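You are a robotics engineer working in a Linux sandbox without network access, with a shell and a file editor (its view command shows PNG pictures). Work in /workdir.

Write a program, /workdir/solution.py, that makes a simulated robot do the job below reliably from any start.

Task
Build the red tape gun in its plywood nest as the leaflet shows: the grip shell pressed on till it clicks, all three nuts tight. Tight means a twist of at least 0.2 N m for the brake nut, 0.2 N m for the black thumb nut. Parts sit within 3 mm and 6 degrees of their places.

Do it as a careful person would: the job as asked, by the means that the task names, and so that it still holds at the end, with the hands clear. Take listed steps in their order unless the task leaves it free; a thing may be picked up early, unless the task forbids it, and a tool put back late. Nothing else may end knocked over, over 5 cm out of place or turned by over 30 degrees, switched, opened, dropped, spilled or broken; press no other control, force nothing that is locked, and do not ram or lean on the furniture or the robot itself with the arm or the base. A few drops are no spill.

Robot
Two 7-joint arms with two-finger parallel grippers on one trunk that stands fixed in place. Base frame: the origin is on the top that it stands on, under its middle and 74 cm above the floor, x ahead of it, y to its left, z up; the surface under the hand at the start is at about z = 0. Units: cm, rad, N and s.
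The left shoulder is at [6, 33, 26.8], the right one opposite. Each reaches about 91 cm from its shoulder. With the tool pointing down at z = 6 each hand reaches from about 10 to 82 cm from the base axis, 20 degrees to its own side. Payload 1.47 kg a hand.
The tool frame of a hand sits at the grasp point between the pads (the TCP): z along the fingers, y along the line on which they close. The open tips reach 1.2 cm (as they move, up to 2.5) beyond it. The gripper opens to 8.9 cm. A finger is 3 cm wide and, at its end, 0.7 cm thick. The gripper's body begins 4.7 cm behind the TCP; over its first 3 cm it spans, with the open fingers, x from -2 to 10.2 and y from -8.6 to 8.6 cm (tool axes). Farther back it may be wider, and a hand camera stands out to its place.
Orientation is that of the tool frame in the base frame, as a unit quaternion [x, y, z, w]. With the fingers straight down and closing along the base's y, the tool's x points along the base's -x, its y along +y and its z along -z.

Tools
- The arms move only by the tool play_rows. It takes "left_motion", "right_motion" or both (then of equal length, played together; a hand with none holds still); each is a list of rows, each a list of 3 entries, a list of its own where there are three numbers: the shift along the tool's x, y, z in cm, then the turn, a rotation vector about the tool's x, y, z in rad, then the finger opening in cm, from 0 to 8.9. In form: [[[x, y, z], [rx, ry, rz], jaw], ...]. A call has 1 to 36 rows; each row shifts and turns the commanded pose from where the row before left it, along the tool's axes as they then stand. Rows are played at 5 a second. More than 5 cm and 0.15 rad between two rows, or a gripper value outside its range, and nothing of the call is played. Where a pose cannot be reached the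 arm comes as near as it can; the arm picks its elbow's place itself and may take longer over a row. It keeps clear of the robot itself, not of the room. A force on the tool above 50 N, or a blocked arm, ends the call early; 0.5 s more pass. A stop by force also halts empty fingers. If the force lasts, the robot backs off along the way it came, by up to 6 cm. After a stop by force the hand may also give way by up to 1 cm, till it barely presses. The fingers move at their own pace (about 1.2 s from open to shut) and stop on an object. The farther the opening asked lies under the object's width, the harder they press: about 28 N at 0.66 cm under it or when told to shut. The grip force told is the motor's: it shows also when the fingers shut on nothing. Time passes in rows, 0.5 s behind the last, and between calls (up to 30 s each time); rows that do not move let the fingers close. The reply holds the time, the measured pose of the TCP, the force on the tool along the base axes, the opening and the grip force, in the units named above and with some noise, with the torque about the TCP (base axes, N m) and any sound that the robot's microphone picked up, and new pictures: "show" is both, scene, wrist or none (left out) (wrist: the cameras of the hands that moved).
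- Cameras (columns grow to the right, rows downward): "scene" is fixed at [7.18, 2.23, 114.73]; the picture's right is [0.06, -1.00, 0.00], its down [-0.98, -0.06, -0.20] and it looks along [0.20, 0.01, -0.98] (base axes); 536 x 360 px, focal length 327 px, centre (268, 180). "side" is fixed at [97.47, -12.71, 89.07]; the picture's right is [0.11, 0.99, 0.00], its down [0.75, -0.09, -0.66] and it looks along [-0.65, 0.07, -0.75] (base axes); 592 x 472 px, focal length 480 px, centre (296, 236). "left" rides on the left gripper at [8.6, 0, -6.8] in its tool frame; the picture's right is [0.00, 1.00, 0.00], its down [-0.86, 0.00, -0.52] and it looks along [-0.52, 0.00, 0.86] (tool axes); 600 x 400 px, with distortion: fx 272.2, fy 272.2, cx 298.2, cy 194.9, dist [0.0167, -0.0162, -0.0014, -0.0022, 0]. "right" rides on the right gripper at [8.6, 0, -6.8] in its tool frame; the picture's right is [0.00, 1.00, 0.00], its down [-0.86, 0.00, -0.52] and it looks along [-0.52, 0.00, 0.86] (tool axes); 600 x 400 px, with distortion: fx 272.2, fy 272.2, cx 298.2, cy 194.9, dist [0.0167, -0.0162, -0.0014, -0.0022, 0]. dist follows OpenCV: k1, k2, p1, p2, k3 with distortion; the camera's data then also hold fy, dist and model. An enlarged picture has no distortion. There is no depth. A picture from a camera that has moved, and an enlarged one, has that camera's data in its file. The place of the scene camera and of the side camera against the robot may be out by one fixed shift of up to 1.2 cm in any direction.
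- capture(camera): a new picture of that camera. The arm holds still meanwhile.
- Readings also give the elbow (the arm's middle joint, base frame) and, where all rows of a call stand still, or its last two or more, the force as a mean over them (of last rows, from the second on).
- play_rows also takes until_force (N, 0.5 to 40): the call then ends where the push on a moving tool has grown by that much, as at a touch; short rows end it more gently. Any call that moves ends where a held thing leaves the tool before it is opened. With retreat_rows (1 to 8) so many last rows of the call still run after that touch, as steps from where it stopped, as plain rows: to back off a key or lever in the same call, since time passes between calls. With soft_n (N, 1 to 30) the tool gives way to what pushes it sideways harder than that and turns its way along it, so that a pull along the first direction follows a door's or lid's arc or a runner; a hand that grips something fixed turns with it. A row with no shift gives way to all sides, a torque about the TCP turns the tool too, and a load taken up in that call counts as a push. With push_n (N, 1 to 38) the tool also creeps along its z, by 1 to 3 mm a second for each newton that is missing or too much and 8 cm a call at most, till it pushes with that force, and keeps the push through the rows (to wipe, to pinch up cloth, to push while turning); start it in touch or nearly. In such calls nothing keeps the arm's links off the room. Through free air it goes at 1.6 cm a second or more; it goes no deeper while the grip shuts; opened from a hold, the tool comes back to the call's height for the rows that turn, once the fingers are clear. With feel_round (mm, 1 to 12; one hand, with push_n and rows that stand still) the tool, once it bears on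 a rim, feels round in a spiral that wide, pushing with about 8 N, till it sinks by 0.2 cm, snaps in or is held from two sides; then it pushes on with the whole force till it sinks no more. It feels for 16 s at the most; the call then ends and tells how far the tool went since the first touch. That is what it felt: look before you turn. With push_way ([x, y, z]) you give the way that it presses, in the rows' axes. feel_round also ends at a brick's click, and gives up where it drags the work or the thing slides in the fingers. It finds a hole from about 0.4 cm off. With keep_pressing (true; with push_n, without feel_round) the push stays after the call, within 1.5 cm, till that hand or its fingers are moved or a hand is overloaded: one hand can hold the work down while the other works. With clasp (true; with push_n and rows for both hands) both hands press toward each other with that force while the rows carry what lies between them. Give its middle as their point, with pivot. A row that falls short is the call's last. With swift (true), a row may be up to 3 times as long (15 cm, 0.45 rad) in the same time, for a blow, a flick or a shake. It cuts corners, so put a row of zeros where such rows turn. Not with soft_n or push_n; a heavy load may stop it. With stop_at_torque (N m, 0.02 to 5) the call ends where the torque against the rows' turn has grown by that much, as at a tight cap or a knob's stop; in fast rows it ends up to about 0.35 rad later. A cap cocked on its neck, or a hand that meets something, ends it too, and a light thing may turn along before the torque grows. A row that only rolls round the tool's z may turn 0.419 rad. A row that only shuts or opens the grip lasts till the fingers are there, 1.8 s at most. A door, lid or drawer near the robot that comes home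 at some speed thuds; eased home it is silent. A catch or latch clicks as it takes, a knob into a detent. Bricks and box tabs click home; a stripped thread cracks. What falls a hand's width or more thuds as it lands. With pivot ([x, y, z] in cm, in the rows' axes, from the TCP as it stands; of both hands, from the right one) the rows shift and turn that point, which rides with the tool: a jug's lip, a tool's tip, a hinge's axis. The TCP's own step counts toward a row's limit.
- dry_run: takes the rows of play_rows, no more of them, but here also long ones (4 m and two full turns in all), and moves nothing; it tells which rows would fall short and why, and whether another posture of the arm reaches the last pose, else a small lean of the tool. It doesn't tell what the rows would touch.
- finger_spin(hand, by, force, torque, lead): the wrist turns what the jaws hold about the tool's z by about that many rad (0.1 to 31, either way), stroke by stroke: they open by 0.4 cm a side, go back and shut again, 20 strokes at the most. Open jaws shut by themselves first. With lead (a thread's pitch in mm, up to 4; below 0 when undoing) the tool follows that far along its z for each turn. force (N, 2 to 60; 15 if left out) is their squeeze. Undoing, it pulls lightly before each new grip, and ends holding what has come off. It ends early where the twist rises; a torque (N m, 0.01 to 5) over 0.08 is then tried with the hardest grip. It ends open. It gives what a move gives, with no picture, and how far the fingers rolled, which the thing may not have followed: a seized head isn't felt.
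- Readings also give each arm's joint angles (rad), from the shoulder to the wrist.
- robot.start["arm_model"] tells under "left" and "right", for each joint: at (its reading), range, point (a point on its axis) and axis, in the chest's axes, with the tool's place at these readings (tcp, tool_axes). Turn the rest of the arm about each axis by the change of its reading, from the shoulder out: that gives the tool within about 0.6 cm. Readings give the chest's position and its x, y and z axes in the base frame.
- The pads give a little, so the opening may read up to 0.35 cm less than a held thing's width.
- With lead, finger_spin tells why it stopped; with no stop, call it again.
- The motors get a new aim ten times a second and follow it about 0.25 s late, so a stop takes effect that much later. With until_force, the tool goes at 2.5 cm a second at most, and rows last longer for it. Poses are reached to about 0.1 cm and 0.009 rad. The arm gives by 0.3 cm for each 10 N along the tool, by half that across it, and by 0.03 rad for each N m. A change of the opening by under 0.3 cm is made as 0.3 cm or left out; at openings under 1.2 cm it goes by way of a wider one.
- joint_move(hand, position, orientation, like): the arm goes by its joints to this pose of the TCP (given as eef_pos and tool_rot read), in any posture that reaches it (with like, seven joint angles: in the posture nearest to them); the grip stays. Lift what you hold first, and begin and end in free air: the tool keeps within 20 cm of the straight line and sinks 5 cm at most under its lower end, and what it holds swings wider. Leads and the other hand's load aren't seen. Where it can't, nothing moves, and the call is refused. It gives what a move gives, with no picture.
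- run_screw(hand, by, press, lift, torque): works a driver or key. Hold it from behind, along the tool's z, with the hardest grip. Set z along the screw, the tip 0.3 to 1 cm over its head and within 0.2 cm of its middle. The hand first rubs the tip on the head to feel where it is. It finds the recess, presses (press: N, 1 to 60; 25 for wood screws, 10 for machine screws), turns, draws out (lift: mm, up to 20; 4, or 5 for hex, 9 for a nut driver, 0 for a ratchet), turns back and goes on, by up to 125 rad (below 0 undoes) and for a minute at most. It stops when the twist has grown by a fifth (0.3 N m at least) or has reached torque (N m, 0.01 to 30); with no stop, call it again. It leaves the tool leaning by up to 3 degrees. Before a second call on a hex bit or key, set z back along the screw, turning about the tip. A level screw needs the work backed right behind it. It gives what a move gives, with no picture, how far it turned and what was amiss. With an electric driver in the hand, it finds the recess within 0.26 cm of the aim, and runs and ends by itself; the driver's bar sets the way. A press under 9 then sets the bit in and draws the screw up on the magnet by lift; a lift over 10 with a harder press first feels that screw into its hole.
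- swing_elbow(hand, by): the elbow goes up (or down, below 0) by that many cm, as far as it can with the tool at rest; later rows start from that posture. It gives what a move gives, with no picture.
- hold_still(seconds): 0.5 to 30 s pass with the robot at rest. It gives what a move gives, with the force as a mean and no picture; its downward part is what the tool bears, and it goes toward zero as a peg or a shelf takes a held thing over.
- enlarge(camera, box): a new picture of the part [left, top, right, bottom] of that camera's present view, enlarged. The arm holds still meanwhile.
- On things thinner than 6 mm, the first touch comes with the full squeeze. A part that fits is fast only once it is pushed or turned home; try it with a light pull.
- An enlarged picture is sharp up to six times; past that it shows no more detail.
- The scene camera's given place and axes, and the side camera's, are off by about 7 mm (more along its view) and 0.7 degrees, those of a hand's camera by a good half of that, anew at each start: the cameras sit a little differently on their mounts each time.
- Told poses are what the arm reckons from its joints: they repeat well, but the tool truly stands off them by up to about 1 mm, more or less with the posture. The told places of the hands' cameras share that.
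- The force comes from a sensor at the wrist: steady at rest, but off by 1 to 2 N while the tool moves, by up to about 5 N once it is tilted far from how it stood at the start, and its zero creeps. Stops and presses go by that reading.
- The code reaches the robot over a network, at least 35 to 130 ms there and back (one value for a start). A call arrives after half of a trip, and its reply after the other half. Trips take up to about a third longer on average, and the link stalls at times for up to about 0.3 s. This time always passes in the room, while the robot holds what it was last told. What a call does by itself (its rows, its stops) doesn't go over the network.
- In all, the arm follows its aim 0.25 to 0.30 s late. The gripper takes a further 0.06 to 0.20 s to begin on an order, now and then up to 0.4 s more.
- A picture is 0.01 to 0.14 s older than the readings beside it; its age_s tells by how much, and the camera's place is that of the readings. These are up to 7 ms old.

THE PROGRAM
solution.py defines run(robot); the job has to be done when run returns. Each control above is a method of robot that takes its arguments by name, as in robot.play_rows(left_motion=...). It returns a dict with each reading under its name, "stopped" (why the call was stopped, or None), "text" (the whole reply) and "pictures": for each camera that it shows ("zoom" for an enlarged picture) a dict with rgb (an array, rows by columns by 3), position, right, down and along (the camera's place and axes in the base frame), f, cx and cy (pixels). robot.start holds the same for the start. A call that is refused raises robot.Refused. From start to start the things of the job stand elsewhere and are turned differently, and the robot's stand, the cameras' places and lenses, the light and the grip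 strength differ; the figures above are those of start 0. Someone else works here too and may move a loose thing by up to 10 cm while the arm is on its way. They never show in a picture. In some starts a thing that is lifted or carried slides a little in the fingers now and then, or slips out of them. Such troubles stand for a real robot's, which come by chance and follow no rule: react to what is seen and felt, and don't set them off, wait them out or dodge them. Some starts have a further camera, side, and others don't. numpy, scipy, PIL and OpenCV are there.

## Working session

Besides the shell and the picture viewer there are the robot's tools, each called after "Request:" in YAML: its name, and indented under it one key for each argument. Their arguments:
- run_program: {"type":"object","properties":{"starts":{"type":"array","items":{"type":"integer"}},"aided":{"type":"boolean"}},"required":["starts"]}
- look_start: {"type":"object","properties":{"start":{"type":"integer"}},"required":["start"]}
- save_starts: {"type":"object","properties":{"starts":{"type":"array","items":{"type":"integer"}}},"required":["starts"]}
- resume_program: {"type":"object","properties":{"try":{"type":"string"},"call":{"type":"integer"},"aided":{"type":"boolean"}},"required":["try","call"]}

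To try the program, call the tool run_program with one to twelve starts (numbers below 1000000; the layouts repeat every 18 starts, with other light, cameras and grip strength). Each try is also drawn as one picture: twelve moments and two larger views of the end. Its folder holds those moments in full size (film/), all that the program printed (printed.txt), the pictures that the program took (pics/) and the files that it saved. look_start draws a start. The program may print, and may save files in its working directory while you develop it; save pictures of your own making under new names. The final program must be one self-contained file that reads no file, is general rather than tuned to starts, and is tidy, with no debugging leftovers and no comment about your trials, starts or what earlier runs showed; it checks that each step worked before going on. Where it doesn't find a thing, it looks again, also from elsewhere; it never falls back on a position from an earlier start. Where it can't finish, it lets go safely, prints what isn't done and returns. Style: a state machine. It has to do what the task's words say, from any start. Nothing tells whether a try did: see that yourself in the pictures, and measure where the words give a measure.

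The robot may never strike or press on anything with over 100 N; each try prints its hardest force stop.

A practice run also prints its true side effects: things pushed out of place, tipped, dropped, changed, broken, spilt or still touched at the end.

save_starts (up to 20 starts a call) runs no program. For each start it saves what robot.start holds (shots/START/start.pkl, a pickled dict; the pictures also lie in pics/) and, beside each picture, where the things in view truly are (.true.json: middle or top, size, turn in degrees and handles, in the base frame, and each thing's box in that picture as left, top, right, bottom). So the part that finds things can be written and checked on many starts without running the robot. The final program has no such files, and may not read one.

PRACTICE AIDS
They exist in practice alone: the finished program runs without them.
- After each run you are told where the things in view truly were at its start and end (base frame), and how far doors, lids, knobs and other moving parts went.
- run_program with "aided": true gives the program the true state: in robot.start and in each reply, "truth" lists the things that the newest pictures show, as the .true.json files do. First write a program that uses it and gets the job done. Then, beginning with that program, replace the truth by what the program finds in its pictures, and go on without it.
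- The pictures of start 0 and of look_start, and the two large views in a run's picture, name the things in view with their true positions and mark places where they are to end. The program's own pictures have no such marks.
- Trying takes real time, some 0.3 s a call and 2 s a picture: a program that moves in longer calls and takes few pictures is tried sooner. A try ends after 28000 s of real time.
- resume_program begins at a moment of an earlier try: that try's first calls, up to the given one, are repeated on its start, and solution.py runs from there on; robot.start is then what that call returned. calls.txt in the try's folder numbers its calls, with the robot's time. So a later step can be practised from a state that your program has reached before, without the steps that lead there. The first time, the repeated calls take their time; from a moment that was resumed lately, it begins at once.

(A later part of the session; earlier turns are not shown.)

```bash
cd /workdir; cat dev/src/70_job.py
```

```text
# ---------------------------------------------------------------- the job, as a state machine

HOVER = 7.0
MOST_TROUBLES, MOST_APPROACHES, MOST_REMEDIES = 8, 14, 3
IN_HAND = (0.12, 0.04, 0.04, 0.008, 0.02, 0.015)
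SLID_IN_HAND = (0.6, 0.06, 0.6, 0.02, 0.25, 0.03)
ON_PIN = (0.08, 0.08, 0.3, 0.02, 0.02, 0.15)
SNAP_FORCE, NUDGE_FORCE, NUT_TORQUE = 46.0, 8.0, 0.32
THREAD_LENGTH = 0.55


@dataclass
class Step:
    """A part's seat in the frame's axes and the height of its underside when it first meets the frame.

    straddle is the opening at which the fingertips can press on the part; a nut has a pitch (mm).
    """
    kind: Kind
    seat: np.ndarray
    entry: float
    straddle: float = 0.0
    pitch: float = 0.0

    @property
    def height(self):
        return self.seat[2, 3]

    @property
    def is_fastened(self):
        return self.kind is SHELL or self.pitch > 0.0


def on_pins(pins, height):
    return shift(*pins[0], height) @ turn(z=math.atan2(*np.subtract(pins[1], pins[0])[::-1]))


STEPS = (
    Step(SHELL, shift(*GRIP_MIDDLE, GRIP_TOP + 0.05) @ turn(z=math.pi / 2), 3.5),
    Step(WIPER, on_pins(WIPER_PINS, NEST_TOP - 0.05), THIN_PIN_TOP),
    Step(GUIDE, on_pins(GUIDE_PINS, FRAME_TOP), THIN_PIN_TOP),
    Step(ROLLER, shift(*ROLLER_PIN, FRAME_TOP), ROLLER_PIN_TOP, 1.2),
    *(Step(sleeve, shift(*post, FRAME_TOP), POST_TOP, 0.9) for sleeve, post in zip(SLEEVES, POSTS)),
    Step(PLATE, shift(*ROLLER_PIN, 6.4), POST_TOP, 1.5),
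    *(Step(nut, shift(*post, 6.7), POST_TOP, pitch=1.0) for nut, post in zip(THUMB_NUTS, POSTS)),
    Step(PAD, shift(*SPINDLE, FRAME_TOP), SPINDLE_TOP, 1.5),
    Step(HUB, shift(*SPINDLE, 1.6), SPINDLE_TOP, 1.3),
    Step(ROLL, shift(*SPINDLE, 1.75), 4.55),
    Step(SPRING, shift(*SPINDLE, 5.6), SPINDLE_TOP, 1.05),
    Step(WASHER, shift(*SPINDLE, 6.8), SPINDLE_TOP, 1.2),
    Step(BRAKE_NUT, shift(*SPINDLE, 7.2), SPINDLE_TOP, pitch=1.25),
)


def around(thing, margin):
    return np.vstack([thing.corners + margin * way for way in (*np.eye(3), *-np.eye(3))])


class Job:
    """Each state is a method that gives the next state.

    Once:      start, find_frame, calibrate, take_stock
    Each part: choose_part, (seek), approach, (drag), locate, grasp, (set_down), carry, align, engage, lower,
               let_go, inspect, (snap, tighten, loosen, nudge)
    Otherwise: recover, give_up, finish, report
    """

    def __init__(self, robot):
        self.robot, self.bench = robot, Bench(robot)
        self.finder = Finder(self.bench)
        self.is_stocked, self.done, self.doubts = False, 0, []
        self.arm = self.pick = self.landing = self.after_grasp = None
        self.begin_step(None)

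    def begin_step(self, part):
        self.part, self.failed_picks = part, []
        self.troubles = self.approaches = self.remedies = 0
        self.is_placed = self.is_fast = False

    @property
    def step(self):
        return STEPS[self.done]

    @property
    def frame(self):
        return self.finder.frame

    @property
    def seat(self):
        return self.frame.where @ self.landing.where

    # ---- getting to know the bench

    def start(self):
        for arm in self.bench.arms:
            arm.follow([shift(-3.0, 0.0, HIGH_HEIGHT - arm.tool[2, 3]) @ arm.tool])
        return self.find_frame

    def find_frame(self):
        self.finder.find_frame(self.troubles)
        return self.calibrate

    def calibrate(self):
        for arm in self.bench.by_nearness(self.frame.centre):
            if not arm.calibrated:
                self.finder.calibrate(arm, self.troubles)
        return self.take_stock

    def take_stock(self):
        self.finder.take_stock()
        if self.finder.missing() and self.finder.rounds < 3:
            return self.take_stock
        self.is_stocked = True
        return self.choose_part

    # ---- fetching a part

    def choose_part(self):
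        if self.done == len(STEPS):
            return self.finish
        self.begin_step(next((part for part in self.finder.loose if part.kind is self.step.kind), None))
        return self.approach if self.part else self.seek

    def seek(self):
        """Look for a part that is not where it was, or that has not shown yet."""
        finder, kind = self.finder, self.step.kind
        if not self.part:
            finder.take_stock()
            self.part = next((part for part in finder.loose if part.kind is kind), None)
        elif not finder.find_again(self.part):
            raise Trouble(f"the {kind.name} was not found again")
        if not self.part:
            raise Trouble(f"the {kind.name} was not found")
        self.is_placed = False
        return self.approach

    def fitters(self):
        """The arms that may put the part on: those that are neither folded up nor stretched out there, if any."""
        seat = self.frame.where @ self.step.seat
        arms = self.bench.by_nearness(seat[:, 3])
        return [arm for arm in arms if 24.0 < arm.polar(seat)[0] < 71.0] or arms

    def seatings(self, arm, pick):
        is_fit = pick.grip.exact and arm in self.fitters()
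        rests = turned_alike(self.step.kind, self.frame.where @ self.step.seat) if is_fit else ()
        return landings(self.bench, arm, self.part, pick.grip, pick.hold, rests, MOST_DROP)

    def plans(self):
        """Picks, each with its arm and the state to follow it: straight to the seat, or by way of the table."""
        part = self.part
        arms = self.bench.by_nearness(part.centre, self.frame.centre)
        options = functools.lru_cache(maxsize=None)(functools.partial(picks, self.bench, part=part))

        def leaves_it(grade, is_firm):
            return lambda _, pick: pick.is_firm == is_firm and table_rest(part.kind, pick.grip, pick.hold)[0] == grade

        stages = [(self.set_down, leaves_it(grade, is_firm), SLOPES)
                  for grade in (STANDS, RIGHTS_ITSELF, LIES_ON_SIDE, LIES_ANYHOW) for is_firm in (True, False)]
        stages.insert(0, (self.carry, self.seatings, SLOPES[:1]))
        stages.insert(2, (self.carry, self.seatings, SLOPES[1:]))
        for state, suits, choices in stages:
            for slopes, arm in itertools.product(choices, arms):
                untried = (pick for pick in options(arm, slopes=slopes) if not self.has_failed(arm, pick))
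                for pick in itertools.islice((pick for pick in untried if suits(arm, pick)), 4):
                    yield arm, pick, state

    def has_failed(self, arm, pick):
        return any(taker is arm and distance(pick.tool, tool) < 0.4 and angle_between(pick.tool, tool) < 0.2
                   for taker, tool in self.failed_picks)

    def approach(self):
        self.approaches += 1
        if self.approaches > MOST_APPROACHES:
            return self.give_up
        for arm, pick, state in self.plans():
            self.bench.call_on(arm)
            arm.jaw = pick.opening
            self.failed_picks.append((arm, pick.tool))
            has_arrived = self.bench.travel(arm, backed_off(pick.tool, HOVER), [pick.tool])
            self.failed_picks.pop()
            if has_arrived:
                self.arm, self.pick, self.after_grasp, self.is_placed = arm, pick, state, False
                self.part.where = pick.tool @ pick.hold
                return self.locate
        self.failed_picks.clear()
        return self.drag

    def drag(self):
        """Draw a part that no hand can take into the open, with the fingertips on its top."""
        bench, part = self.bench, self.part
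        for arm, tool, move in drags(bench, part)[:12]:
            bench.call_on(arm)
            arm.jaw = 0.0
            if bench.travel(arm, shift(z=2.0) @ tool, [tool, move @ tool]):
                down = shift(z=part.centre[2] - part.corners[:, 2].max())
                if arm.follow([down @ tool], step=0.25, until_force=3.0):
                    arm.draw(move)
                    part.where = move @ part.where
                arm.rise(HOVER)
                return self.seek
        raise Trouble(f"no hand can take the {part.kind.name}")

    def clear_height(self):
        """How far above its grasp the hand's tips are clear of the part."""
        tips = Thing(gripper(round(self.pick.opening, 1)), self.pick.tool).corners[:, 2].min()
        return self.part.corners[:, 2].max() + 1.0 - tips

    def locate(self):
        """Look at the part from the hover and again from just above it: it may have been moved."""
        arm, part = self.arm, self.part
        for is_near in (False, True):
            if is_near:
                arm.move([backed_off(self.pick.tool, self.clear_height())])
            view = self.bench.view(arm, around(part, 1.2))
            where, score = fit(part.kind, part.where, [view], STANDING, (0.3, 0.2, 0.1, 0.05, 0.03))
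            if score < 0.5 * part.kind.clarity:
                return self.seek
            part.where, old = where, self.pick
            self.pick = plan_pick(self.bench, arm, part, where, old.grip, old.tilt, old.aside, caution=0.75)
            if not self.pick:
                self.pick = old
                self.failed_picks.append((arm, old.tool))
                return self.approach
        return self.grasp

    def check_grip(self):
        if not self.is_gripping():
            raise Trouble(f"the {self.part.kind.name} is not between the fingers")

    def is_gripping(self):
        return -0.45 < self.arm.width - self.pick.grip.width < 0.25

    def grasp(self):
        arm, part, pick = self.arm, self.part, self.pick
        self.failed_picks.append((arm, pick.tool))
        arm.move([backed_off(pick.tool, self.clear_height() - 0.5)])
        arm.follow([pick.tool], step=0.4, until_force=5.0)
        missed = place(inverse(arm.tool), pick.tool[:3, 3])
        if np.linalg.norm(missed) > 0.3:
            raise Trouble(f"the fingers met something on their way to the {part.kind.name}")
        pick.hold = shift(missed[0], 0.0, missed[2]) @ pick.hold
        arm.set_jaw(0.0)
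        self.check_grip()
        self.failed_picks.pop()
        arm.load, arm.hold, arm.heard = part, pick.hold, ""
        arm.rise(HOVER)
        return self.after_grasp

    def sight_load(self):
        """See how the part lies in the hand, where it may have slid; gives the view and whether it was seen."""
        self.check_grip()
        arm, part = self.arm, self.part
        view = self.bench.view(arm, np.vstack([around(part, 0.8), part.corners - 2.0 * UP]))
        expected = arm.tool @ self.pick.hold
        where, score = fit(part.kind, expected, [view], IN_HAND, (0.12, 0.07, 0.04, 0.025), arm.tool)
        slid, better = fit(part.kind, expected, [view], SLID_IN_HAND, (0.4, 0.25, 0.12, 0.07, 0.04, 0.025), arm.tool)
        is_seen = max(score, better) > 0.4 * part.kind.clarity
        if is_seen and better > score + 0.08:
            where, self.pick.hold = slid, inverse(arm.tool) @ slid
        if is_seen:
            arm.hold, part.where = inverse(arm.tool) @ where, where
        return view, is_seen

    def release(self):
        self.arm.load = None
        self.arm.set_jaw(self.pick.grip.width + RELEASE_PLAY)
        self.arm.rise(HOVER)

    def landings_aside(self):
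        """Where to leave the part: upright if the hold allows it, or else so that the next pick can stand it up."""
        bench, finder, arm, part, grip = self.bench, self.finder, self.arm, self.part, self.pick.grip
        grade, rest = table_rest(part.kind, grip, arm.hold)
        (_, right), (_, left) = finder.area
        area = ((14.0, right + 6.0), (58.0, left - 6.0))
        radius = part.kind.radius * (1.0 if grade == STANDS else 1.4)
        takers = [arm] if arm in self.fitters() else [arm, self.fitters()[0]]
        on_table = [[shift(*spot) @ turn(z=yaw) @ rest for yaw in np.arange(16) * FULL_TURN / 16]
                    for spot in bench.free_spots(takers, area, radius, self.frame.centre)[:24]]

        def handy(rests, ledge=None, tipping=UPRIGHT):
            gaps = [bench.clearance(Thing(part.kind, where @ tipping), (part, ledge)) for where in rests]
            clear = [where for where, gap in zip(rests, gaps) if gap > (0.6 if ledge else 1.5)]
            return landings(bench, arm, part, grip, arm.hold, clear, MOST_DROP_ON_TABLE + 0.1)

        if grade == LIES_ON_SIDE:
            ledges = (finder.nest, finder.board) if part.kind in (WIPER, GUIDE) else ()
            choices = [(ledge, *rests_on_edges(rest, ledge)) for ledge in ledges]
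            for ledge, rests, tipping in choices + [(None, rests, UPRIGHT) for rests in on_table[:6:2]]:
                useful = (landing for landing in handy(rests, ledge, tipping)
                          if can_be_stood_up(bench, part.kind, landing.where @ tipping))
                yield from itertools.islice(useful, 3)
        for rests in on_table:
            yield from handy(rests)[:3]

    def put_aside(self):
        """Leave the part on a free spot; false if there is no way."""
        arm = self.arm
        self.sight_load()
        for landing in self.landings_aside():
            tool = backed_off(landing.where @ inverse(arm.hold), landing.drop)
            if self.bench.travel(arm, shift(z=1.5) @ tool, [tool]):
                arm.follow([shift(z=-0.1) @ tool], step=0.2, until_force=3.0)
                self.release()
                self.part.where = landing.where
                return True
        return False

    def set_down(self):
        """Put the part down, to take it anew."""
        if not self.put_aside():
            raise Trouble(f"there is no free spot for the {self.part.kind.name}")
        return self.approach if lean(self.part.where) < 0.01 and not self.troubles else self.seek

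    # ---- putting a part on

    def carry(self):
        arm = self.arm
        for landing in self.seatings(arm, self.pick)[:6]:
            tool = landing.where @ inverse(arm.hold)
            hover = shift(z=self.step.entry + 2.0 - self.step.height) @ tool
            if self.bench.travel(arm, hover, [shift(z=landing.drop) @ tool]):
                self.landing = Landing(inverse(self.frame.where) @ landing.where, landing.drop)
                return self.align
        return self.set_down

    def align(self):
        """Bring the part just above its pin, by pictures of both: the frame has play in its pocket."""
        arm, entry = self.arm, self.step.entry
        for gaps in ((1.2, 0.7), (0.3,)):
            close, is_seen = self.sight_load()
            if not is_seen:
                raise Trouble(f"the {self.part.kind.name} does not show as it should in the hand")
            self.finder.follow_frame([close, self.bench.view(arm, self.frame.corners)])
            for gap in gaps:
                arm.move([shift(z=entry + gap - self.seat[2, 3]) @ self.seat @ inverse(arm.hold)])
        return self.engage

    def sink(self, underside, step, force):
        """Move the part straight toward this height till it meets something; gives the height reached."""
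        arm = self.arm
        arm.follow([shift(z=underside - (arm.aim @ arm.hold)[2, 3]) @ arm.aim], step=step, until_force=force)
        self.check_grip()
        return self.part.where[2, 3]

    def engage(self):
        step = self.step
        if self.sink(max(step.height, step.entry - 0.7), 0.15, 3.5) > step.entry - 0.3:
            self.arm.feel_for_hole(3.0)
        self.sight_load()
        if self.part.where[2, 3] > step.entry - 0.3 or lean(self.part.where) > 0.15:
            raise Trouble(f"the {step.kind.name} did not go on")
        return self.lower

    def lower(self):
        """Take the part down as far as the fingers can go; it may catch where a thread ends."""
        step = self.step
        goal = step.height + (THREAD_LENGTH if step.pitch else self.landing.drop)
        for attempt in range(4):
            reached = self.sink(goal, 0.3, 5.0)
            if reached < goal + (0.6 if step.is_fastened else 0.3) or attempt == 3:
                break
            if attempt == 2:
                self.arm.feel_for_hole(1.5)
            else:
                self.sink(min(step.entry - 0.3, reached + 0.3), 0.3, 5.0)
        return self.let_go

    def let_go(self):
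        self.is_placed = True
        self.release()
        return self.inspect

    # ---- checking a part, and making it fast

    def sight_placed(self):
        """Find the part at any height on its pin, from two sides or more; false if it is not there."""
        part, step, seat = self.part, self.step, self.seat
        part.where, toward = seat, heading(self.arm.tool)
        points = np.vstack([around(part, 1.2), part.corners + (step.entry - step.height) * UP])
        views = []
        for sides in ((0.0, 1.6), (-1.6, 0.8)):
            looks = (self.bench.look(self.arm, points, 8.0 + np.ptp(points[:, 2]) / 2, toward + side, 0.66)
                     for side in sides)
            views += filter(None, looks)
            trials = [(0.0, None)]
            for above in np.arange(0.0, step.entry - step.height + 0.1, 0.45):
                where, score = fit(part.kind, shift(z=above) @ seat, views, ON_PIN, (0.2, 0.1, 0.05, 0.03))
                if np.linalg.norm((where - seat)[:2, 3]) < 0.4 and where[2, 3] > seat[2, 3] - 0.3:
                    trials.append((score * (0.9 if above else 1.0), where))
            score, where = max(trials, key=lambda trial: trial[0])
            if score > 0.45 * part.kind.clarity:
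                part.where = where
                return True
        return False

    def inspect(self):
        step = self.step
        if not self.sight_placed() and not self.is_fast:
            return self.seek
        is_home = self.part.where[2, 3] < self.seat[2, 3] + 0.25 and lean(self.part.where) < 0.08
        if is_home and self.is_fast == step.is_fastened:
            return self.next_part
        self.remedies += 1
        if self.remedies > MOST_REMEDIES and self.is_fast:
            self.doubts.append(f"the {step.kind.name} is fast, but seems to sit too high")
            return self.next_part
        if step.pitch:
            return self.give_up if self.remedies > MOST_REMEDIES else self.loosen if self.is_fast else self.tighten
        if self.remedies > MOST_REMEDIES:
            self.remedies = 0
            return self.approach
        return self.snap if step.kind is SHELL else self.nudge

    def go_above(self, tools, opening):
        """Take the hand above the handiest of these poses; gives that pose."""
        bench, arm = self.bench, self.arm
        arm.jaw = opening
        tools = [tool for tool in tools if is_likely_in_reach(arm, tool)]
        for tool in sorted(tools, key=lambda tool: strain(bench, arm, tool, opening, (self.part,)))[:4]:
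            above = self.step.entry + 1.5 + fingertip(opening) - tool[2, 3]
            if bench.travel(arm, shift(z=max(2.5, above)) @ tool, [tool]):
                return tool
        raise Trouble(f"the hand found no way to the {self.part.kind.name}")

    def touch_top(self, along, force):
        """Bring the fingertips down on the part, along from its grip, till they push with this force."""
        part, step = self.part, self.step
        spot = part.kind.grips[0].axes[:2, 3] + (along, 0.0)
        top = place(part.where, (*spot, 2 * part.kind.middle[2])) + fingertip(step.straddle) * UP
        ways = [heading(self.seat @ grip.axes) for grip in part.kind.grips if grip.exact]
        tool = self.go_above([pointing_down(top, way) for way in ways], step.straddle)
        self.arm.follow([shift(z=self.seat[2, 3] - part.where[2, 3] - 0.2) @ tool], step=0.25, until_force=force)

    def nudge(self):
        self.touch_top(0.0, NUDGE_FORCE)
        self.arm.rise(HOVER)
        return self.inspect

    def snap(self):
        """Press on the shell ever harder till it clicks: in its middle, or else over one of its studs."""
        arm = self.arm
        self.touch_top((0.0, STUD_SPAN, -STUD_SPAN)[self.remedies - 1], 5.0)
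        arm.heard = "" if self.is_fast else arm.heard
        for _ in range(14):
            if "snap" in arm.heard or arm.force[2] > SNAP_FORCE:
                break
            deeper = min(0.3, 0.035 * (SNAP_FORCE + 1.5 - arm.force[2]))
            arm.play([shift(*(0.01 * arm.force[:2]), -deeper) @ arm.aim] * 3)
        self.is_fast = self.is_fast or "snap" in arm.heard
        arm.rise(HOVER)
        return self.inspect

    def straddle_nut(self):
        """Set the open fingers round the nut on its thread; gives the tool's pose."""
        grip = self.part.kind.grips[0]
        tcp = place(self.part.where, grasp_of(grip)[:3, 3]) + 0.15 * UP
        tool = self.go_above([pointing_down(tcp, way) for way in np.arange(12) * FULL_TURN / 12], grip.width + 1.2)
        self.arm.follow([tool], step=0.4, until_force=5.0)
        if distance(self.arm.tool, tool) > 0.4:
            raise Trouble(f"the fingers met something on their way to the {self.part.kind.name}")
        return tool

    def tighten(self):
        arm, step = self.arm, self.step
        tool = self.straddle_nut()
        lowest = tool[2, 3] + self.seat[2, 3] - self.part.where[2, 3] + 0.2
        for _ in range(5):
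            reply = arm.read(self.robot.finger_spin(hand=arm.hand, by=20.0, force=20.0, torque=NUT_TORQUE,
                                                    lead=step.pitch))
            self.is_fast = "rose to the torque" in (reply["stopped"] or "")
            if self.is_fast:
                break
            arm.move([pointing_down((*tool[:2, 3], max(lowest, arm.tool[2, 3])), heading(arm.tool))])
        arm.rise(HOVER)
        return self.inspect

    def loosen(self):
        """Back off a nut that got tight before it was home, so that it can start afresh."""
        self.straddle_nut()
        self.is_fast = False
        self.arm.read(self.robot.finger_spin(hand=self.arm.hand, by=-12.0, force=40.0, lead=-self.step.pitch))
        self.arm.set_jaw(self.arm.jaw)
        self.arm.rise(HOVER)
        return self.inspect

    def next_part(self):
        self.finder.loose.remove(self.part)
        self.part.where = self.seat
        self.done += 1
        return self.choose_part

    # ---- troubles, and the end

    def after_trouble(self, state, trouble):
        print(f"Trouble in {state.__name__}: {trouble}")
        self.troubles += 1
        if state in (self.give_up, self.finish):
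            return self.finish if state == self.give_up else self.report
        if self.troubles > MOST_TROUBLES:
            return self.give_up
        return self.recover if self.is_stocked else state

    def recover(self):
        """Lift the hand clear, and go on from what it holds."""
        arm = self.bench.working
        if arm.load and not self.is_gripping():
            arm.load.where, arm.load = shift(z=-arm.load.corners[:, 2].min()) @ arm.load.where, None
        if not arm.load:
            arm.set_jaw(max(arm.jaw, self.pick.opening if self.pick else 0.0))
        arm.follow([arm.raised(np.clip(CRUISE_HEIGHT - arm.tool[2, 3], 0.0, HOVER))], step=1.5)
        self.bench.step_out(arm)
        if arm.load:
            return self.carry if self.troubles % 2 else self.set_down
        return self.inspect if self.is_placed else self.seek

    def give_up(self):
        """Put down what is held, where it does no harm."""
        arm = self.bench.working
        if arm and arm.load:
            arm.follow([shift(z=HOVER) @ arm.tool], step=1.0)
            if not (self.is_gripping() and self.put_aside()):
                arm.follow([shift(z=-arm.load.corners[:, 2].min()) @ arm.tool], step=0.5, until_force=4.0)
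                self.release()
        return self.finish

    def finish(self):
        for arm in self.bench.arms:
            self.bench.park(arm)
        return self.report

    def report(self):
        missing = [step.kind.name for step in STEPS[self.done:]]
        print(f"Not done, still to fit: {', '.join(missing)}." if missing else "The tape gun is built.")
        for doubt in self.doubts:
            print(f"In doubt: {doubt}.")


def run(robot):
    job = Job(robot)
    state = job.start
    while state:
        try:
            state = state()
        except (Trouble, robot.Refused) as trouble:
            state = job.after_trouble(state, trouble)
```

```bash
cd /workdir; cat dev/src/60_finder.py dev/src/35_fit.py; cat dev/build.py; cat dev/mains/*dev*
```

```text
# ---------------------------------------------------------------- finding things on the bench

IN_POCKET = (0.1, 0.1, 0.02, 0.002, 0.002, 0.008)
BEYOND_DOUBT, SURE, PASSABLE, LIKELY = 0.66, 0.55, 0.4, 0.22
DECKS = {BOARD: BOARD_TOP, NEST: NEST_TOP, PLATE: 0.3}
SEARCH_ORDER = (PLATE, ROLL, HUB, WIPER, PAD, BRAKE_NUT, WASHER, *THUMB_NUTS, SHELL, *SLEEVES, ROLLER, GUIDE, SPRING)
STRAY = 9.0


def patch(centre, half_x, half_y):
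    return at_height(rectangle(-half_x, half_x, -half_y, half_y) + centre[:2], 0.0)


def is_within(point, area, margin):
    low, high = area
    return np.all((point[:2] > np.subtract(low, margin)) & (point[:2] < np.add(high, margin)))


def showing(views, point):
    return [view for view in views if view.contains(view.project(point), 10)]


class Finder:
    def __init__(self, bench):
        self.bench = bench
        self.frame = self.nest = self.board = self.leaflet = None
        self.loose, self.rounds = [], 0

    @property
    def area(self):
        """Two corners of the part of the table that belongs to this job."""
        middle = self.frame.centre[1]
        return (-6.0, middle - SIDEWAYS), (70.0, middle + SIDEWAYS)

    def add(self, kind, where):
        self.bench.things.append(Thing(kind, where))
        return self.bench.things[-1]

    def find_frame(self, attempt):
        for middle, toward in ((10.0, math.pi), (-25.0, math.pi), (45.0, math.pi), (10.0, 0.0)):
            views = self.bench.look_with_either(patch(np.array([32.0, middle]), 18.0, 42.0), 42.0,
                                                toward + 0.6 * attempt)
            trials = []
            for seed in seeds_for(FRAME, views, ((0.0, -80.0), (70.0, 80.0)), 5):
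                _, where = best_pose(FRAME, shift(-5.5, -1.5), views, seed, 4.0, 0.5)
                trials.append(fit(FRAME, where, views, (1, 1, 0.02, 0.002, 0.002, 0.05), (0.5, 0.3, 0.2, 0.12)))
            where, score = max(trials, key=lambda trial: trial[1], default=(None, 0.0))
            if score > 0.38:
                self.frame, self.nest = self.add(FRAME, where), self.add(NEST, where)
                self.bench.zones.append(Thing(NEXT_BENCH, shift(*self.frame.centre[:2])))
                return
        raise Trouble("the red frame was not found")

    def follow_frame(self, views):
        """Keep up with the frame as it slides in its pocket."""
        last = self.frame.where
        where, score = fit(FRAME, shift(*last[:2, 3]) @ turn(z=heading(last)), views, IN_POCKET, (0.12, 0.07, 0.04))
        if score < 0.14:
            raise Trouble("the frame does not show where it was")
        if score > 0.2:
            self.frame.where = where

    def calibrate(self, arm, attempt):
        """Learn from the frame how the camera really sits on the hand."""
        stations = ((math.pi, 24.0, 0.38), (math.pi / 2, 26.0, 0.66), (0.0, 17.0, 0.38), (-math.pi / 2, 26.0, 0.66),
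                    (math.pi, 13.0, 0.52))
        looks = (self.bench.look(arm, self.frame.corners, height, toward + 0.6 * attempt, slant)
                 for toward, height, slant in stations)
        views = list(filter(None, looks))
        if len(views) < 3:
            raise Trouble(f"the {arm.hand} camera got too few views of the frame")
        mount, where, score = calibrate(views, self.frame.where, arm.mount)
        if score < 0.4:
            raise Trouble(f"the {arm.hand} camera's views of the frame do not agree")
        arm.mount, arm.calibrated = mount, True
        self.frame.where = self.nest.where = shift(*where[:2, 3]) @ turn(z=heading(where))

    def survey(self):
        """Views of the whole area, each spot from two sides; every further round takes other sides."""
        cells = []
        for across, (ahead, toward) in itertools.product((-32.0, 0.0, 32.0), ((8, 0.0), (32, math.pi), (56, math.pi))):
            centre = np.array([ahead, self.frame.centre[1] + across])
            outward = math.copysign(1.0, across + 1.0)
            second = {8: -outward, 32: 0.0, 56: 2.0 * outward}[ahead]
            arm = self.bench.by_nearness(np.maximum(centre, (20.0, -math.inf)))[0]
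            cells += [(arm is not self.bench.working, arm, centre, side + 1.3 * self.rounds)
                      for side in (toward, second)]
        self.rounds += 1
        views = []
        for _, first, centre, toward in sorted(cells, key=lambda cell: cell[0]):
            arms = sorted(self.bench.arms, key=lambda arm: arm is not first)
            tries = (self.bench.look(arm, patch(centre, 13.0, 17.0), 32.0, toward) for arm in arms)
            views += itertools.islice(filter(None, tries), 1)
        return views

    def find_fixtures(self, views):
        """The leaflet and the peg board, which the arms have to keep clear of."""
        trials, rest = [], LEAFLET.resting(ON_SIDE)
        for across in (-12.0, 0.0, 12.0):
            seed = place(self.frame.where, (30.0, 6.8 + across, 0.0))
            yaws = heading(self.frame.where) + np.arange(-0.3, 0.31, 0.04)
            _, where = best_pose(LEAFLET, rest, views, seed, 8.0, 0.7, yaws)
            trials.append(fit(LEAFLET, where, views, (1, 1, 0.05, 0.01, 0.01, 0.05), (0.8, 0.5, 0.3, 0.2, 0.1)))
        leaflet, leaflet_score = max(trials, key=lambda trial: trial[1])
        if leaflet_score < 0.4:
            raise Trouble("the leaflet was not found")
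        self.leaflet = self.add(LEAFLET, leaflet)
        trials = []
        for seed in seeds_for(BOARD, views, self.area, 4):
            near = [view for view in views if view.contains(view.project(seed), -50)]
            _, where = best_pose(BOARD, BOARD.resting(), near, seed, 7.0, 0.7)
            trials += [fit(BOARD, where @ turn(z=angle), near, STANDING, (0.6, 0.4, 0.2, 0.1, 0.07))
                       for angle in (0.0, math.pi)]
        board, board_score = max(trials, key=lambda trial: trial[1], default=(None, 0.0))
        if board_score < 0.4:
            self.bench.things.remove(self.leaflet)
            raise Trouble("the peg board was not found")
        self.board = self.add(BOARD, board)

    def floors_at(self, kind, seed):
        """The heights at which a kind can stand near seed: on the table, on something flat or on what it comes on."""
        floors = {0.0, kind.perch}
        for thing in self.bench.things:
            top = thing.where[2, 3] + DECKS.get(thing.kind, math.inf)
            if top < SPINDLE_TOP and thing.kind.shape.gap(place(inverse(thing.where), [seed + top * UP]))[0] < 2.0:
                floors.add(round(top, 1))
        return sorted(floors)

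    def is_possible(self, kind, where):
        """Whether a thing could rest so: in the area, not sunk into anything, and not up in the air."""
        thing = Thing(kind, where)
        points = place(where, kind.shape.inside)
        gaps = [other.kind.shape.gap(place(inverse(other.where), points)) for other in self.bench.things]
        is_sunk = np.mean(np.min([*gaps, points[:, 2]], axis=0) < -0.15) > 0.15
        is_borne = min(thing.corners[:, 2].min(), self.bench.clearance(thing)) < 0.7
        is_near = is_within(thing.centre, self.area, STRAY) and thing.centre[0] > self.area[0][0]
        return is_near and not is_sunk and (is_borne or abs(where[2, 3] - kind.perch) < 0.2)

    def plausible(self, kind, fits, views):
        """Those of the fits that could be right, the best first; one view alone counts for less."""
        return [(score * (1.0 if len(views) > 1 else 0.75), where) for score, where in best_first(fits)
                if score > 0.0 and self.is_possible(kind, where)
                and (kind.colour.is_faint and score > BEYOND_DOUBT or has_its_colour(kind, where, views))]

    def standing(self, kind, views, seed):
        near = showing(views, seed + UP)
        fits = upright_fits(kind, near, seed, self.floors_at(kind, seed), 1.0 + 0.6 * kind.radius)
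        return self.plausible(kind, fits, near)

    def tumbled(self, kind, views, centre, reach):
        near = showing(views, centre)
        return self.plausible(kind, tumbled_fits(kind, near, centre, reach), near)

    def confirm(self, kind, middle):
        """The score and the pose of a thing near middle, after a close look from several sides."""
        points, views = middle + np.vstack([np.eye(3), -np.eye(3)]) * (kind.radius + 1.5), []
        for toward in (math.pi, 1.0, -1.0):
            views += self.bench.look_with_either(points, 15.0, toward, 0.52)
        return self.identify(kind, middle, views)

    def identify(self, kind, middle, views):
        """The best fit of a kind in any attitude; an upright one is preferred if it is nearly as good."""
        trials = self.standing(kind, views, middle * [1, 1, 0])
        for score, where in self.tumbled(kind, views, middle, [1.0 + 0.5 * kind.radius] * 3):
            trials.append((0.92 * score, shift(z=max(0.0, -Thing(kind, where).corners[:, 2].min())) @ where))
        return max(trials, key=lambda trial: trial[0], default=(0.0, None))

    def cluttered_places(self):
        """Boxes (middle, reach) where a fallen part does not stand out: among the pins, and at the leaflet's foot."""
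        pins = itertools.product((1.0, 9.5), (-3.0, 5.5), (3.2, 7.2))
        boxes = [(place(self.frame.where, spot), (4.5, 4.5, 2.0)) for spot in pins]
        return boxes + [(place(self.leaflet.where, (-0.8, 2.0, along)), (2.2, 4.5, 2.0)) for along in range(-18, 19, 9)]

    def candidates(self, kind, views, area, is_disturbed):
        """Scores and poses of what might be a thing of the kind: upright, then anyhow, then anything that shows."""
        pedestals = itertools.product((-8.3, 8.3), (-5.9, 5.9)) if kind in (PAD, WASHER) else ()
        seeds, trials = seeds_for(kind, views, area, 14), []
        for spot in [place(self.board.where, (x, y, 0.0)) for x, y in pedestals] + seeds:
            trials += self.standing(kind, views, spot)[:1]
            if trials and trials[-1][0] > SURE:
                yield trials.pop()
        half = 1.5 + 0.7 * kind.radius
        boxes = [(seed + 2.2 * UP, (half, half, 2.0)) for seed in seeds[:8 if is_disturbed else 4]]
        if is_disturbed:
            boxes[2:2] = [box for box in self.cluttered_places() if is_within(box[0], area, 4.5)]
        for centre, reach in boxes:
            trials += self.tumbled(kind, views, centre, reach)[:1]
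            if trials and trials[-1][0] > SURE:
                yield trials.pop()
        yield from (trial for trial in best_first(trials)[:5] if trial[0] > LIKELY)
        yield from ((0.0, shift(*seed) @ kind.resting()) for seed in seeds[:2])

    def search(self, kind, views, area, is_disturbed=False):
        """The pose of one more part of a kind, or None; what is doubtful or has been disturbed gets a close look."""
        checked, best = [], (max(PASSABLE, 0.78 * kind.clarity), None)
        for score, where in self.candidates(kind, views, area, is_disturbed):
            middle = place(where, kind.middle)
            if score > SURE and lean(where) < 0.05 and not is_disturbed:
                return where
            while all(np.linalg.norm(middle - other) > 1.5 for other in checked):
                checked.append(middle)
                score, where = self.confirm(kind, middle)
                if score > min(SURE, 1.2 * kind.clarity):
                    return where
                if score > best[0]:
                    best, middle = (score, where), place(where, kind.middle)
        return best[1]

    def missing(self):
        """The kinds of the parts that have not been found yet."""
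        known = [thing.kind for thing in self.bench.things]
        return [kind for kind in SEARCH_ORDER if kind not in known]

    def add_part(self, kind, where):
        self.loose.append(self.add(kind, where))
        if kind is PLATE and where[2, 3] > 0.5:
            self.add(PLATE_REST, shift(z=-PLATE.perch) @ where)
        return self.loose[-1]

    def take_stock(self):
        """Survey the area for the fixtures and for all parts that are still missing."""
        views = self.survey()
        if not self.board:
            self.find_fixtures(views)
        for kind in self.missing():
            where = self.search(kind, views, self.area)
            if where is not None:
                self.add_part(kind, where)

    def find_again(self, part):
        """Find a part that is not where it was: round about there, or else anywhere; false if it does not show."""
        with self.bench.without(part):
            views = []
            for toward in (math.pi, 1.0, -1.0):
                views += self.bench.look_with_either(patch(part.centre, 14.0, 14.0), 26.0, toward)
            where = self.search(part.kind, views, (part.centre[:2] - 15.0, part.centre[:2] + 15.0), True)
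            if where is None:
                where = self.search(part.kind, self.survey(), self.area, True)
        if where is not None:
            part.where = where
        return where is not None


def adjust(views, shape, locate, spread, blurs, first=0.0):
    """Fit parameters (expected to be zero within spread) to a shape's edges in the views.

    locate(values, index) sets the camera of view index, if that is unknown too, and gives the shape's pose.
    The blurs (cm) tell from round to round how far off an edge may be. The second result is the share of
    the shape's edges that the pictures bear out.
    """
    spread = np.asarray(spread, float)
    values, nudges = first + np.zeros(len(spread)), 1e-5 * np.eye(len(spread))
    trusts = []
    for blur in blurs:
        matches = [Match(view, shape, locate(values, index), 3 * blur) for index, view in enumerate(views)]
        seen = [(index, match) for index, match in enumerate(matches) if len(match.points)]
        slopes = {index: np.array([match.moved(locate(values + nudge, index)) for nudge in nudges]).T / 1e-5
                  for index, match in seen}
        step = np.zeros(len(spread))
        for _ in range(4):
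            normal, pull, trusts = np.diag(spread ** -2), -values / spread ** 2, []
            for index, match in seen:
                moved = slopes[index] @ step
                miss, trust = match.errors(moved, blur)
                weight = trust / max(1.5, blur * match.scale) ** 2
                normal += slopes[index].T @ (weight[:, None] * slopes[index])
                pull += slopes[index].T @ (weight * (miss + moved))
                trusts.extend(trust)
            step = np.linalg.solve(normal, pull)
        values += step
    return values, float(np.sum(trusts)) / (len(trusts) + 15)


def fit(kind, where, views, spread, blurs=(0.2, 0.1, 0.05, 0.03), axes=None):
    """A thing's pose fitted to the views, and its score. It may shift along and turn about the given axes."""
    pivot = pose(None if axes is None else axes[:3, :3], place(where, kind.middle))
    within = inverse(pivot) @ where
    values, score = adjust(views, kind.shape, lambda values, _: pivot @ twist(values) @ within, spread, blurs)
    return pivot @ twist(values) @ within, score
"""build.py -> final; build.py dev [resume=PATH.pkl] [stop=EXPR] [patch=CODE] [recover=0]"""
import sys,glob,os,base64
src=''.join(open(f).read() for f in sorted(glob.glob('/workdir/dev/src/*.py')))
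if len(sys.argv)>1:
    o=dict(a.split('=',1) for a in sys.argv[2:])
    res=base64.b64encode(open(glob.glob(o['resume'])[0],'rb').read()).decode() if 'resume' in o else ''
    src+=f"\nRESUME={res!r}\nRECOVER={o.get('recover','1')}\nSTOP=lambda job,name: {o.get('stop','False')}\ndef PATCH(job): {o.get('patch','pass')}\n"
    if 'extra' in o: src+=open(o['extra']).read()
    src+=open('/workdir/dev/logger.py').read()+'\n'+open(f'/workdir/dev/mains/{sys.argv[1]}.py').read()
compile(src,'solution.py','exec')
open('/workdir/solution.py','w').write(src); print(len(src.splitlines()),'lines')

import pickle, time, io, base64, os, traceback
np.set_printoptions(suppress=True,linewidth=200,precision=3)
SLEEVE,SLEEVE2=SLEEVES; THUMB_NUT,THUMB_NUT2=THUMB_NUTS
G=globals()
class P(pickle.Pickler):
    def persistent_id(s,o):
        if isinstance(o,Logged): return ('robot',)
        if isinstance(o,type) and G.get(o.__name__) is o and o.__module__==Job.__module__: return ('g',o.__name__)
        if isinstance(o,Kind):
            for k,v in G.items():
                if v is o: return ('g',k)
        if isinstance(o,np.ndarray) and o.ndim==3 and o.dtype==np.uint8: return ('z',o.shape)
class U(pickle.Unpickler):
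    def persistent_load(s,p): return s.robot if p[0]=='robot' else G[p[1]] if p[0]=='g' else np.zeros(p[1],np.uint8)
NOW={'state':'','n':0,'view':0}
_vi=View.__init__
def _v(self,picture,*a):
    _vi(self,picture,*a); self.raw=picture; self.no=NOW['view']; NOW['view']+=1
    with open('views.pkl','ab') as f:
        pickle.dump(dict(no=self.no,state=NOW['n'],f=picture['f'],cx=picture['cx'],cy=picture['cy'],camera=self.camera,tool=self.hand.where,
                     width=NOW.get('width',8.9)),f)
View.__init__=_v
_bv=Bench.view
def bv(s,arm,pts): NOW['width']=arm.width; return _bv(s,arm,pts)
Bench.view=bv
_fit=fit
def fit(kind,where,views,spread,blurs=(0.2,0.1,0.05,0.03),axes=None):
    w,sc=_fit(kind,where,views,spread,blurs,axes)
    if spread is ON_PIN: NOW.setdefault('pin',[]).append((sc,w,views))
    elif NOW['state'] not in QUIET:
        R=np.eye(3) if axes is None else axes[:3,:3]
        d=R.T@(place(w,kind.middle)-place(where,kind.middle)); r=R.T@where[:3,:3]@rotation_between(where,w)
        print(f'   fit {kind.name} v{views[0].no} s={sc:.2f} d={d.round(2)} r={r.round(3)}')
        overlay(kind,w,views[0])
    return w,sc
def overlay(kind,w,v):
        im=np.clip(255*(v.raw['rgb']/255.)**0.7,0,255).astype(np.uint8)[:,:,::-1].copy() if not hasattr(v,'im') else v.im
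        for u,vv in v.visible_edges(kind.shape,w)[1]: cv2.circle(im,(int(round(u*16)),int(round(vv*16))),10,(0,255,0) if kind is not FRAME else (255,255,0),-1,cv2.LINE_AA,4)
        cv2.putText(im,f"v{v.no} {NOW['state']}",(3,14),0,.5,(0,255,255),1); v.im=im; cv2.imwrite(f'fit_{v.no:03d}.jpg',im)
_sp=Job.sight_placed
def sp(j):
    NOW['pin']=[]; r=_sp(j); P=NOW.pop('pin'); w=j.part.where
    if P and P[-1][2]:
        overlay(j.part.kind,w,P[-1][2][0]); overlay(j.part.kind,w,P[-1][2][-1])
        print(f"   fit {j.part.kind.name} v{P[-1][2][0].no} s={max([p[0] for p in P if p[1] is w]+[0]):.2f} d={(w-j.seat)[:3,3].round(2)} r=[{lean(w):.3f}] all:",' '.join(f'{p[0]:.2f}@{p[1][2,3]-j.seat[2,3]:.1f}' for p in sorted(P,key=lambda p:-p[0])[:6]))
    return r
Job.sight_placed=sp
_ap=Job.approach
def approach(j):
    r=_ap(j)
    if r==j.locate: p=j.pick; print(f'   pick {j.arm.hand} w={p.grip.width:.2f} tilt={p.tilt:.2f} aside={p.aside:.2f} overlap={p.overlap:.2f} tcp={p.tool[:3,3].round(1)} -> {j.after_grasp.__name__}')
    return r
Job.approach=approach
_fh=Arm.feel_for_hole
def fh(s,w):
    a=s.tool[:3,3].copy(); _fh(s,w); print('   FEEL moved',(s.tool[:3,3]-a).round(2),'in tool axes',((s.tool[:3,3]-a)@s.tool[:3,:3]).round(2),s._stop)
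Arm.feel_for_hole=fh
_rd=Arm.read
def rd(s,reply):
    s._stop=(reply.get('stopped') or '')[:110]; _rd(s,reply)
    if 'fingers rolled' in reply: print('   spin',reply['fingers rolled'],s.tool[:3,3].round(2),s._stop)
    elif NOW['state']=='snap' and s.force[2]>4: print('   press',s.tool[2,3],s.force)
    return reply
Arm.read=rd
QUIET=('find_frame','calibrate','take_stock','seek')
_follow=Arm.follow
def follow(s,wp,step=4.0,**o):
    r=_follow(s,wp,step,**o)
    if NOW['state'] in ('engage','lower','set_down','nudge') or r:
        print(f'   mv {s.hand[0]} to z={wp[-1][2,3]:.2f} err={(s.tool[:3,3]-wp[-1][:3,3]).round(2)} rot={(wp[-1][:3,:3]@rotation_between(wp[-1],s.tool)).round(3)} F={s.force} w={s.width} {"TOUCH" if r and "as much as was asked" in r else r or ""}')
    return r
Arm.follow=follow
_search=Finder.search
def search(s,kind,*a):
    t=time.process_time(); p=_search(s,kind,*a); print('   search',kind.name,None if p is None else (place(p,kind.middle).round(1),round(lean(p),2)),round(time.process_time()-t)); return p
Finder.search=search
_conf=Finder.confirm
def conf(s,kind,w):
    t=time.process_time(); r=_conf(s,kind,w); print('   confirm',kind.name,w.round(1),round(r[0],2),r[1] is not None and (place(r[1],kind.middle).round(1),r[1][2,:3].round(2)),f"v{NOW['view']-1} {time.process_time()-t:.0f}s"); return r
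Finder.confirm=conf
_cal=calibrate
def calibrate(views,frame,mount):
    m,w,sc=_cal(views,frame,mount); print('   calib',len(views),(inverse(CAMERA_MOUNT)@m)[:3,3].round(2),rotation_between(CAMERA_MOUNT,m).round(3),w[:3,3].round(2),round(heading(w),4),round(sc,2)); return m,w,sc
def run(robot):
    import sys
    out=sys.stdout; sys.stdout=open('out.txt','w')
    try: run2(robot)
    except Exception: traceback.print_exc(file=sys.stdout); print('CRASH')
    sys.stdout.close(); sys.stdout=out
    print(''.join([l[:160].rstrip()+'\n' for l in open('out.txt') if l.startswith(('TROUBLE','CRASH','The tape','Not done','In doubt','SKIP'))][-10:]),'last:',NOW['state'],NOW['n'])
def run2(robot):
    robot=Logged(robot)
    if RESUME:
        u=U(io.BytesIO(base64.b64decode(RESUME))); u.robot=robot; job,name,robot._n=u.load(); state=getattr(job,name)
        r=robot.hold_still(seconds=0.5)
        PATCH(job)
        for a in job.bench.arms: a.read(r)
    else:
        job=Job(robot); state=job.start; PATCH(job)
    while state:
        name=state.__name__; NOW['state']=name; NOW['n']=robot._n
        with open(f'st_{robot._n:04d}_{name}.pkl','wb') as f: P(f).dump((job,name,robot._n))
        print(f'[{robot._n} t={robot.t} cpu={time.process_time():.0f}] {name} {job.step.kind.name if job.done<len(STEPS) else ""}',flush=True)
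        if STOP(job,name): break
        try: state=state()
        except (Trouble,robot.Refused) as e:
            print('TROUBLE',job.step.kind.name if job.done<len(STEPS) else '',name,str(e)[:110])
            if not RECOVER: break
            state=job.after_trouble(state,e)
```

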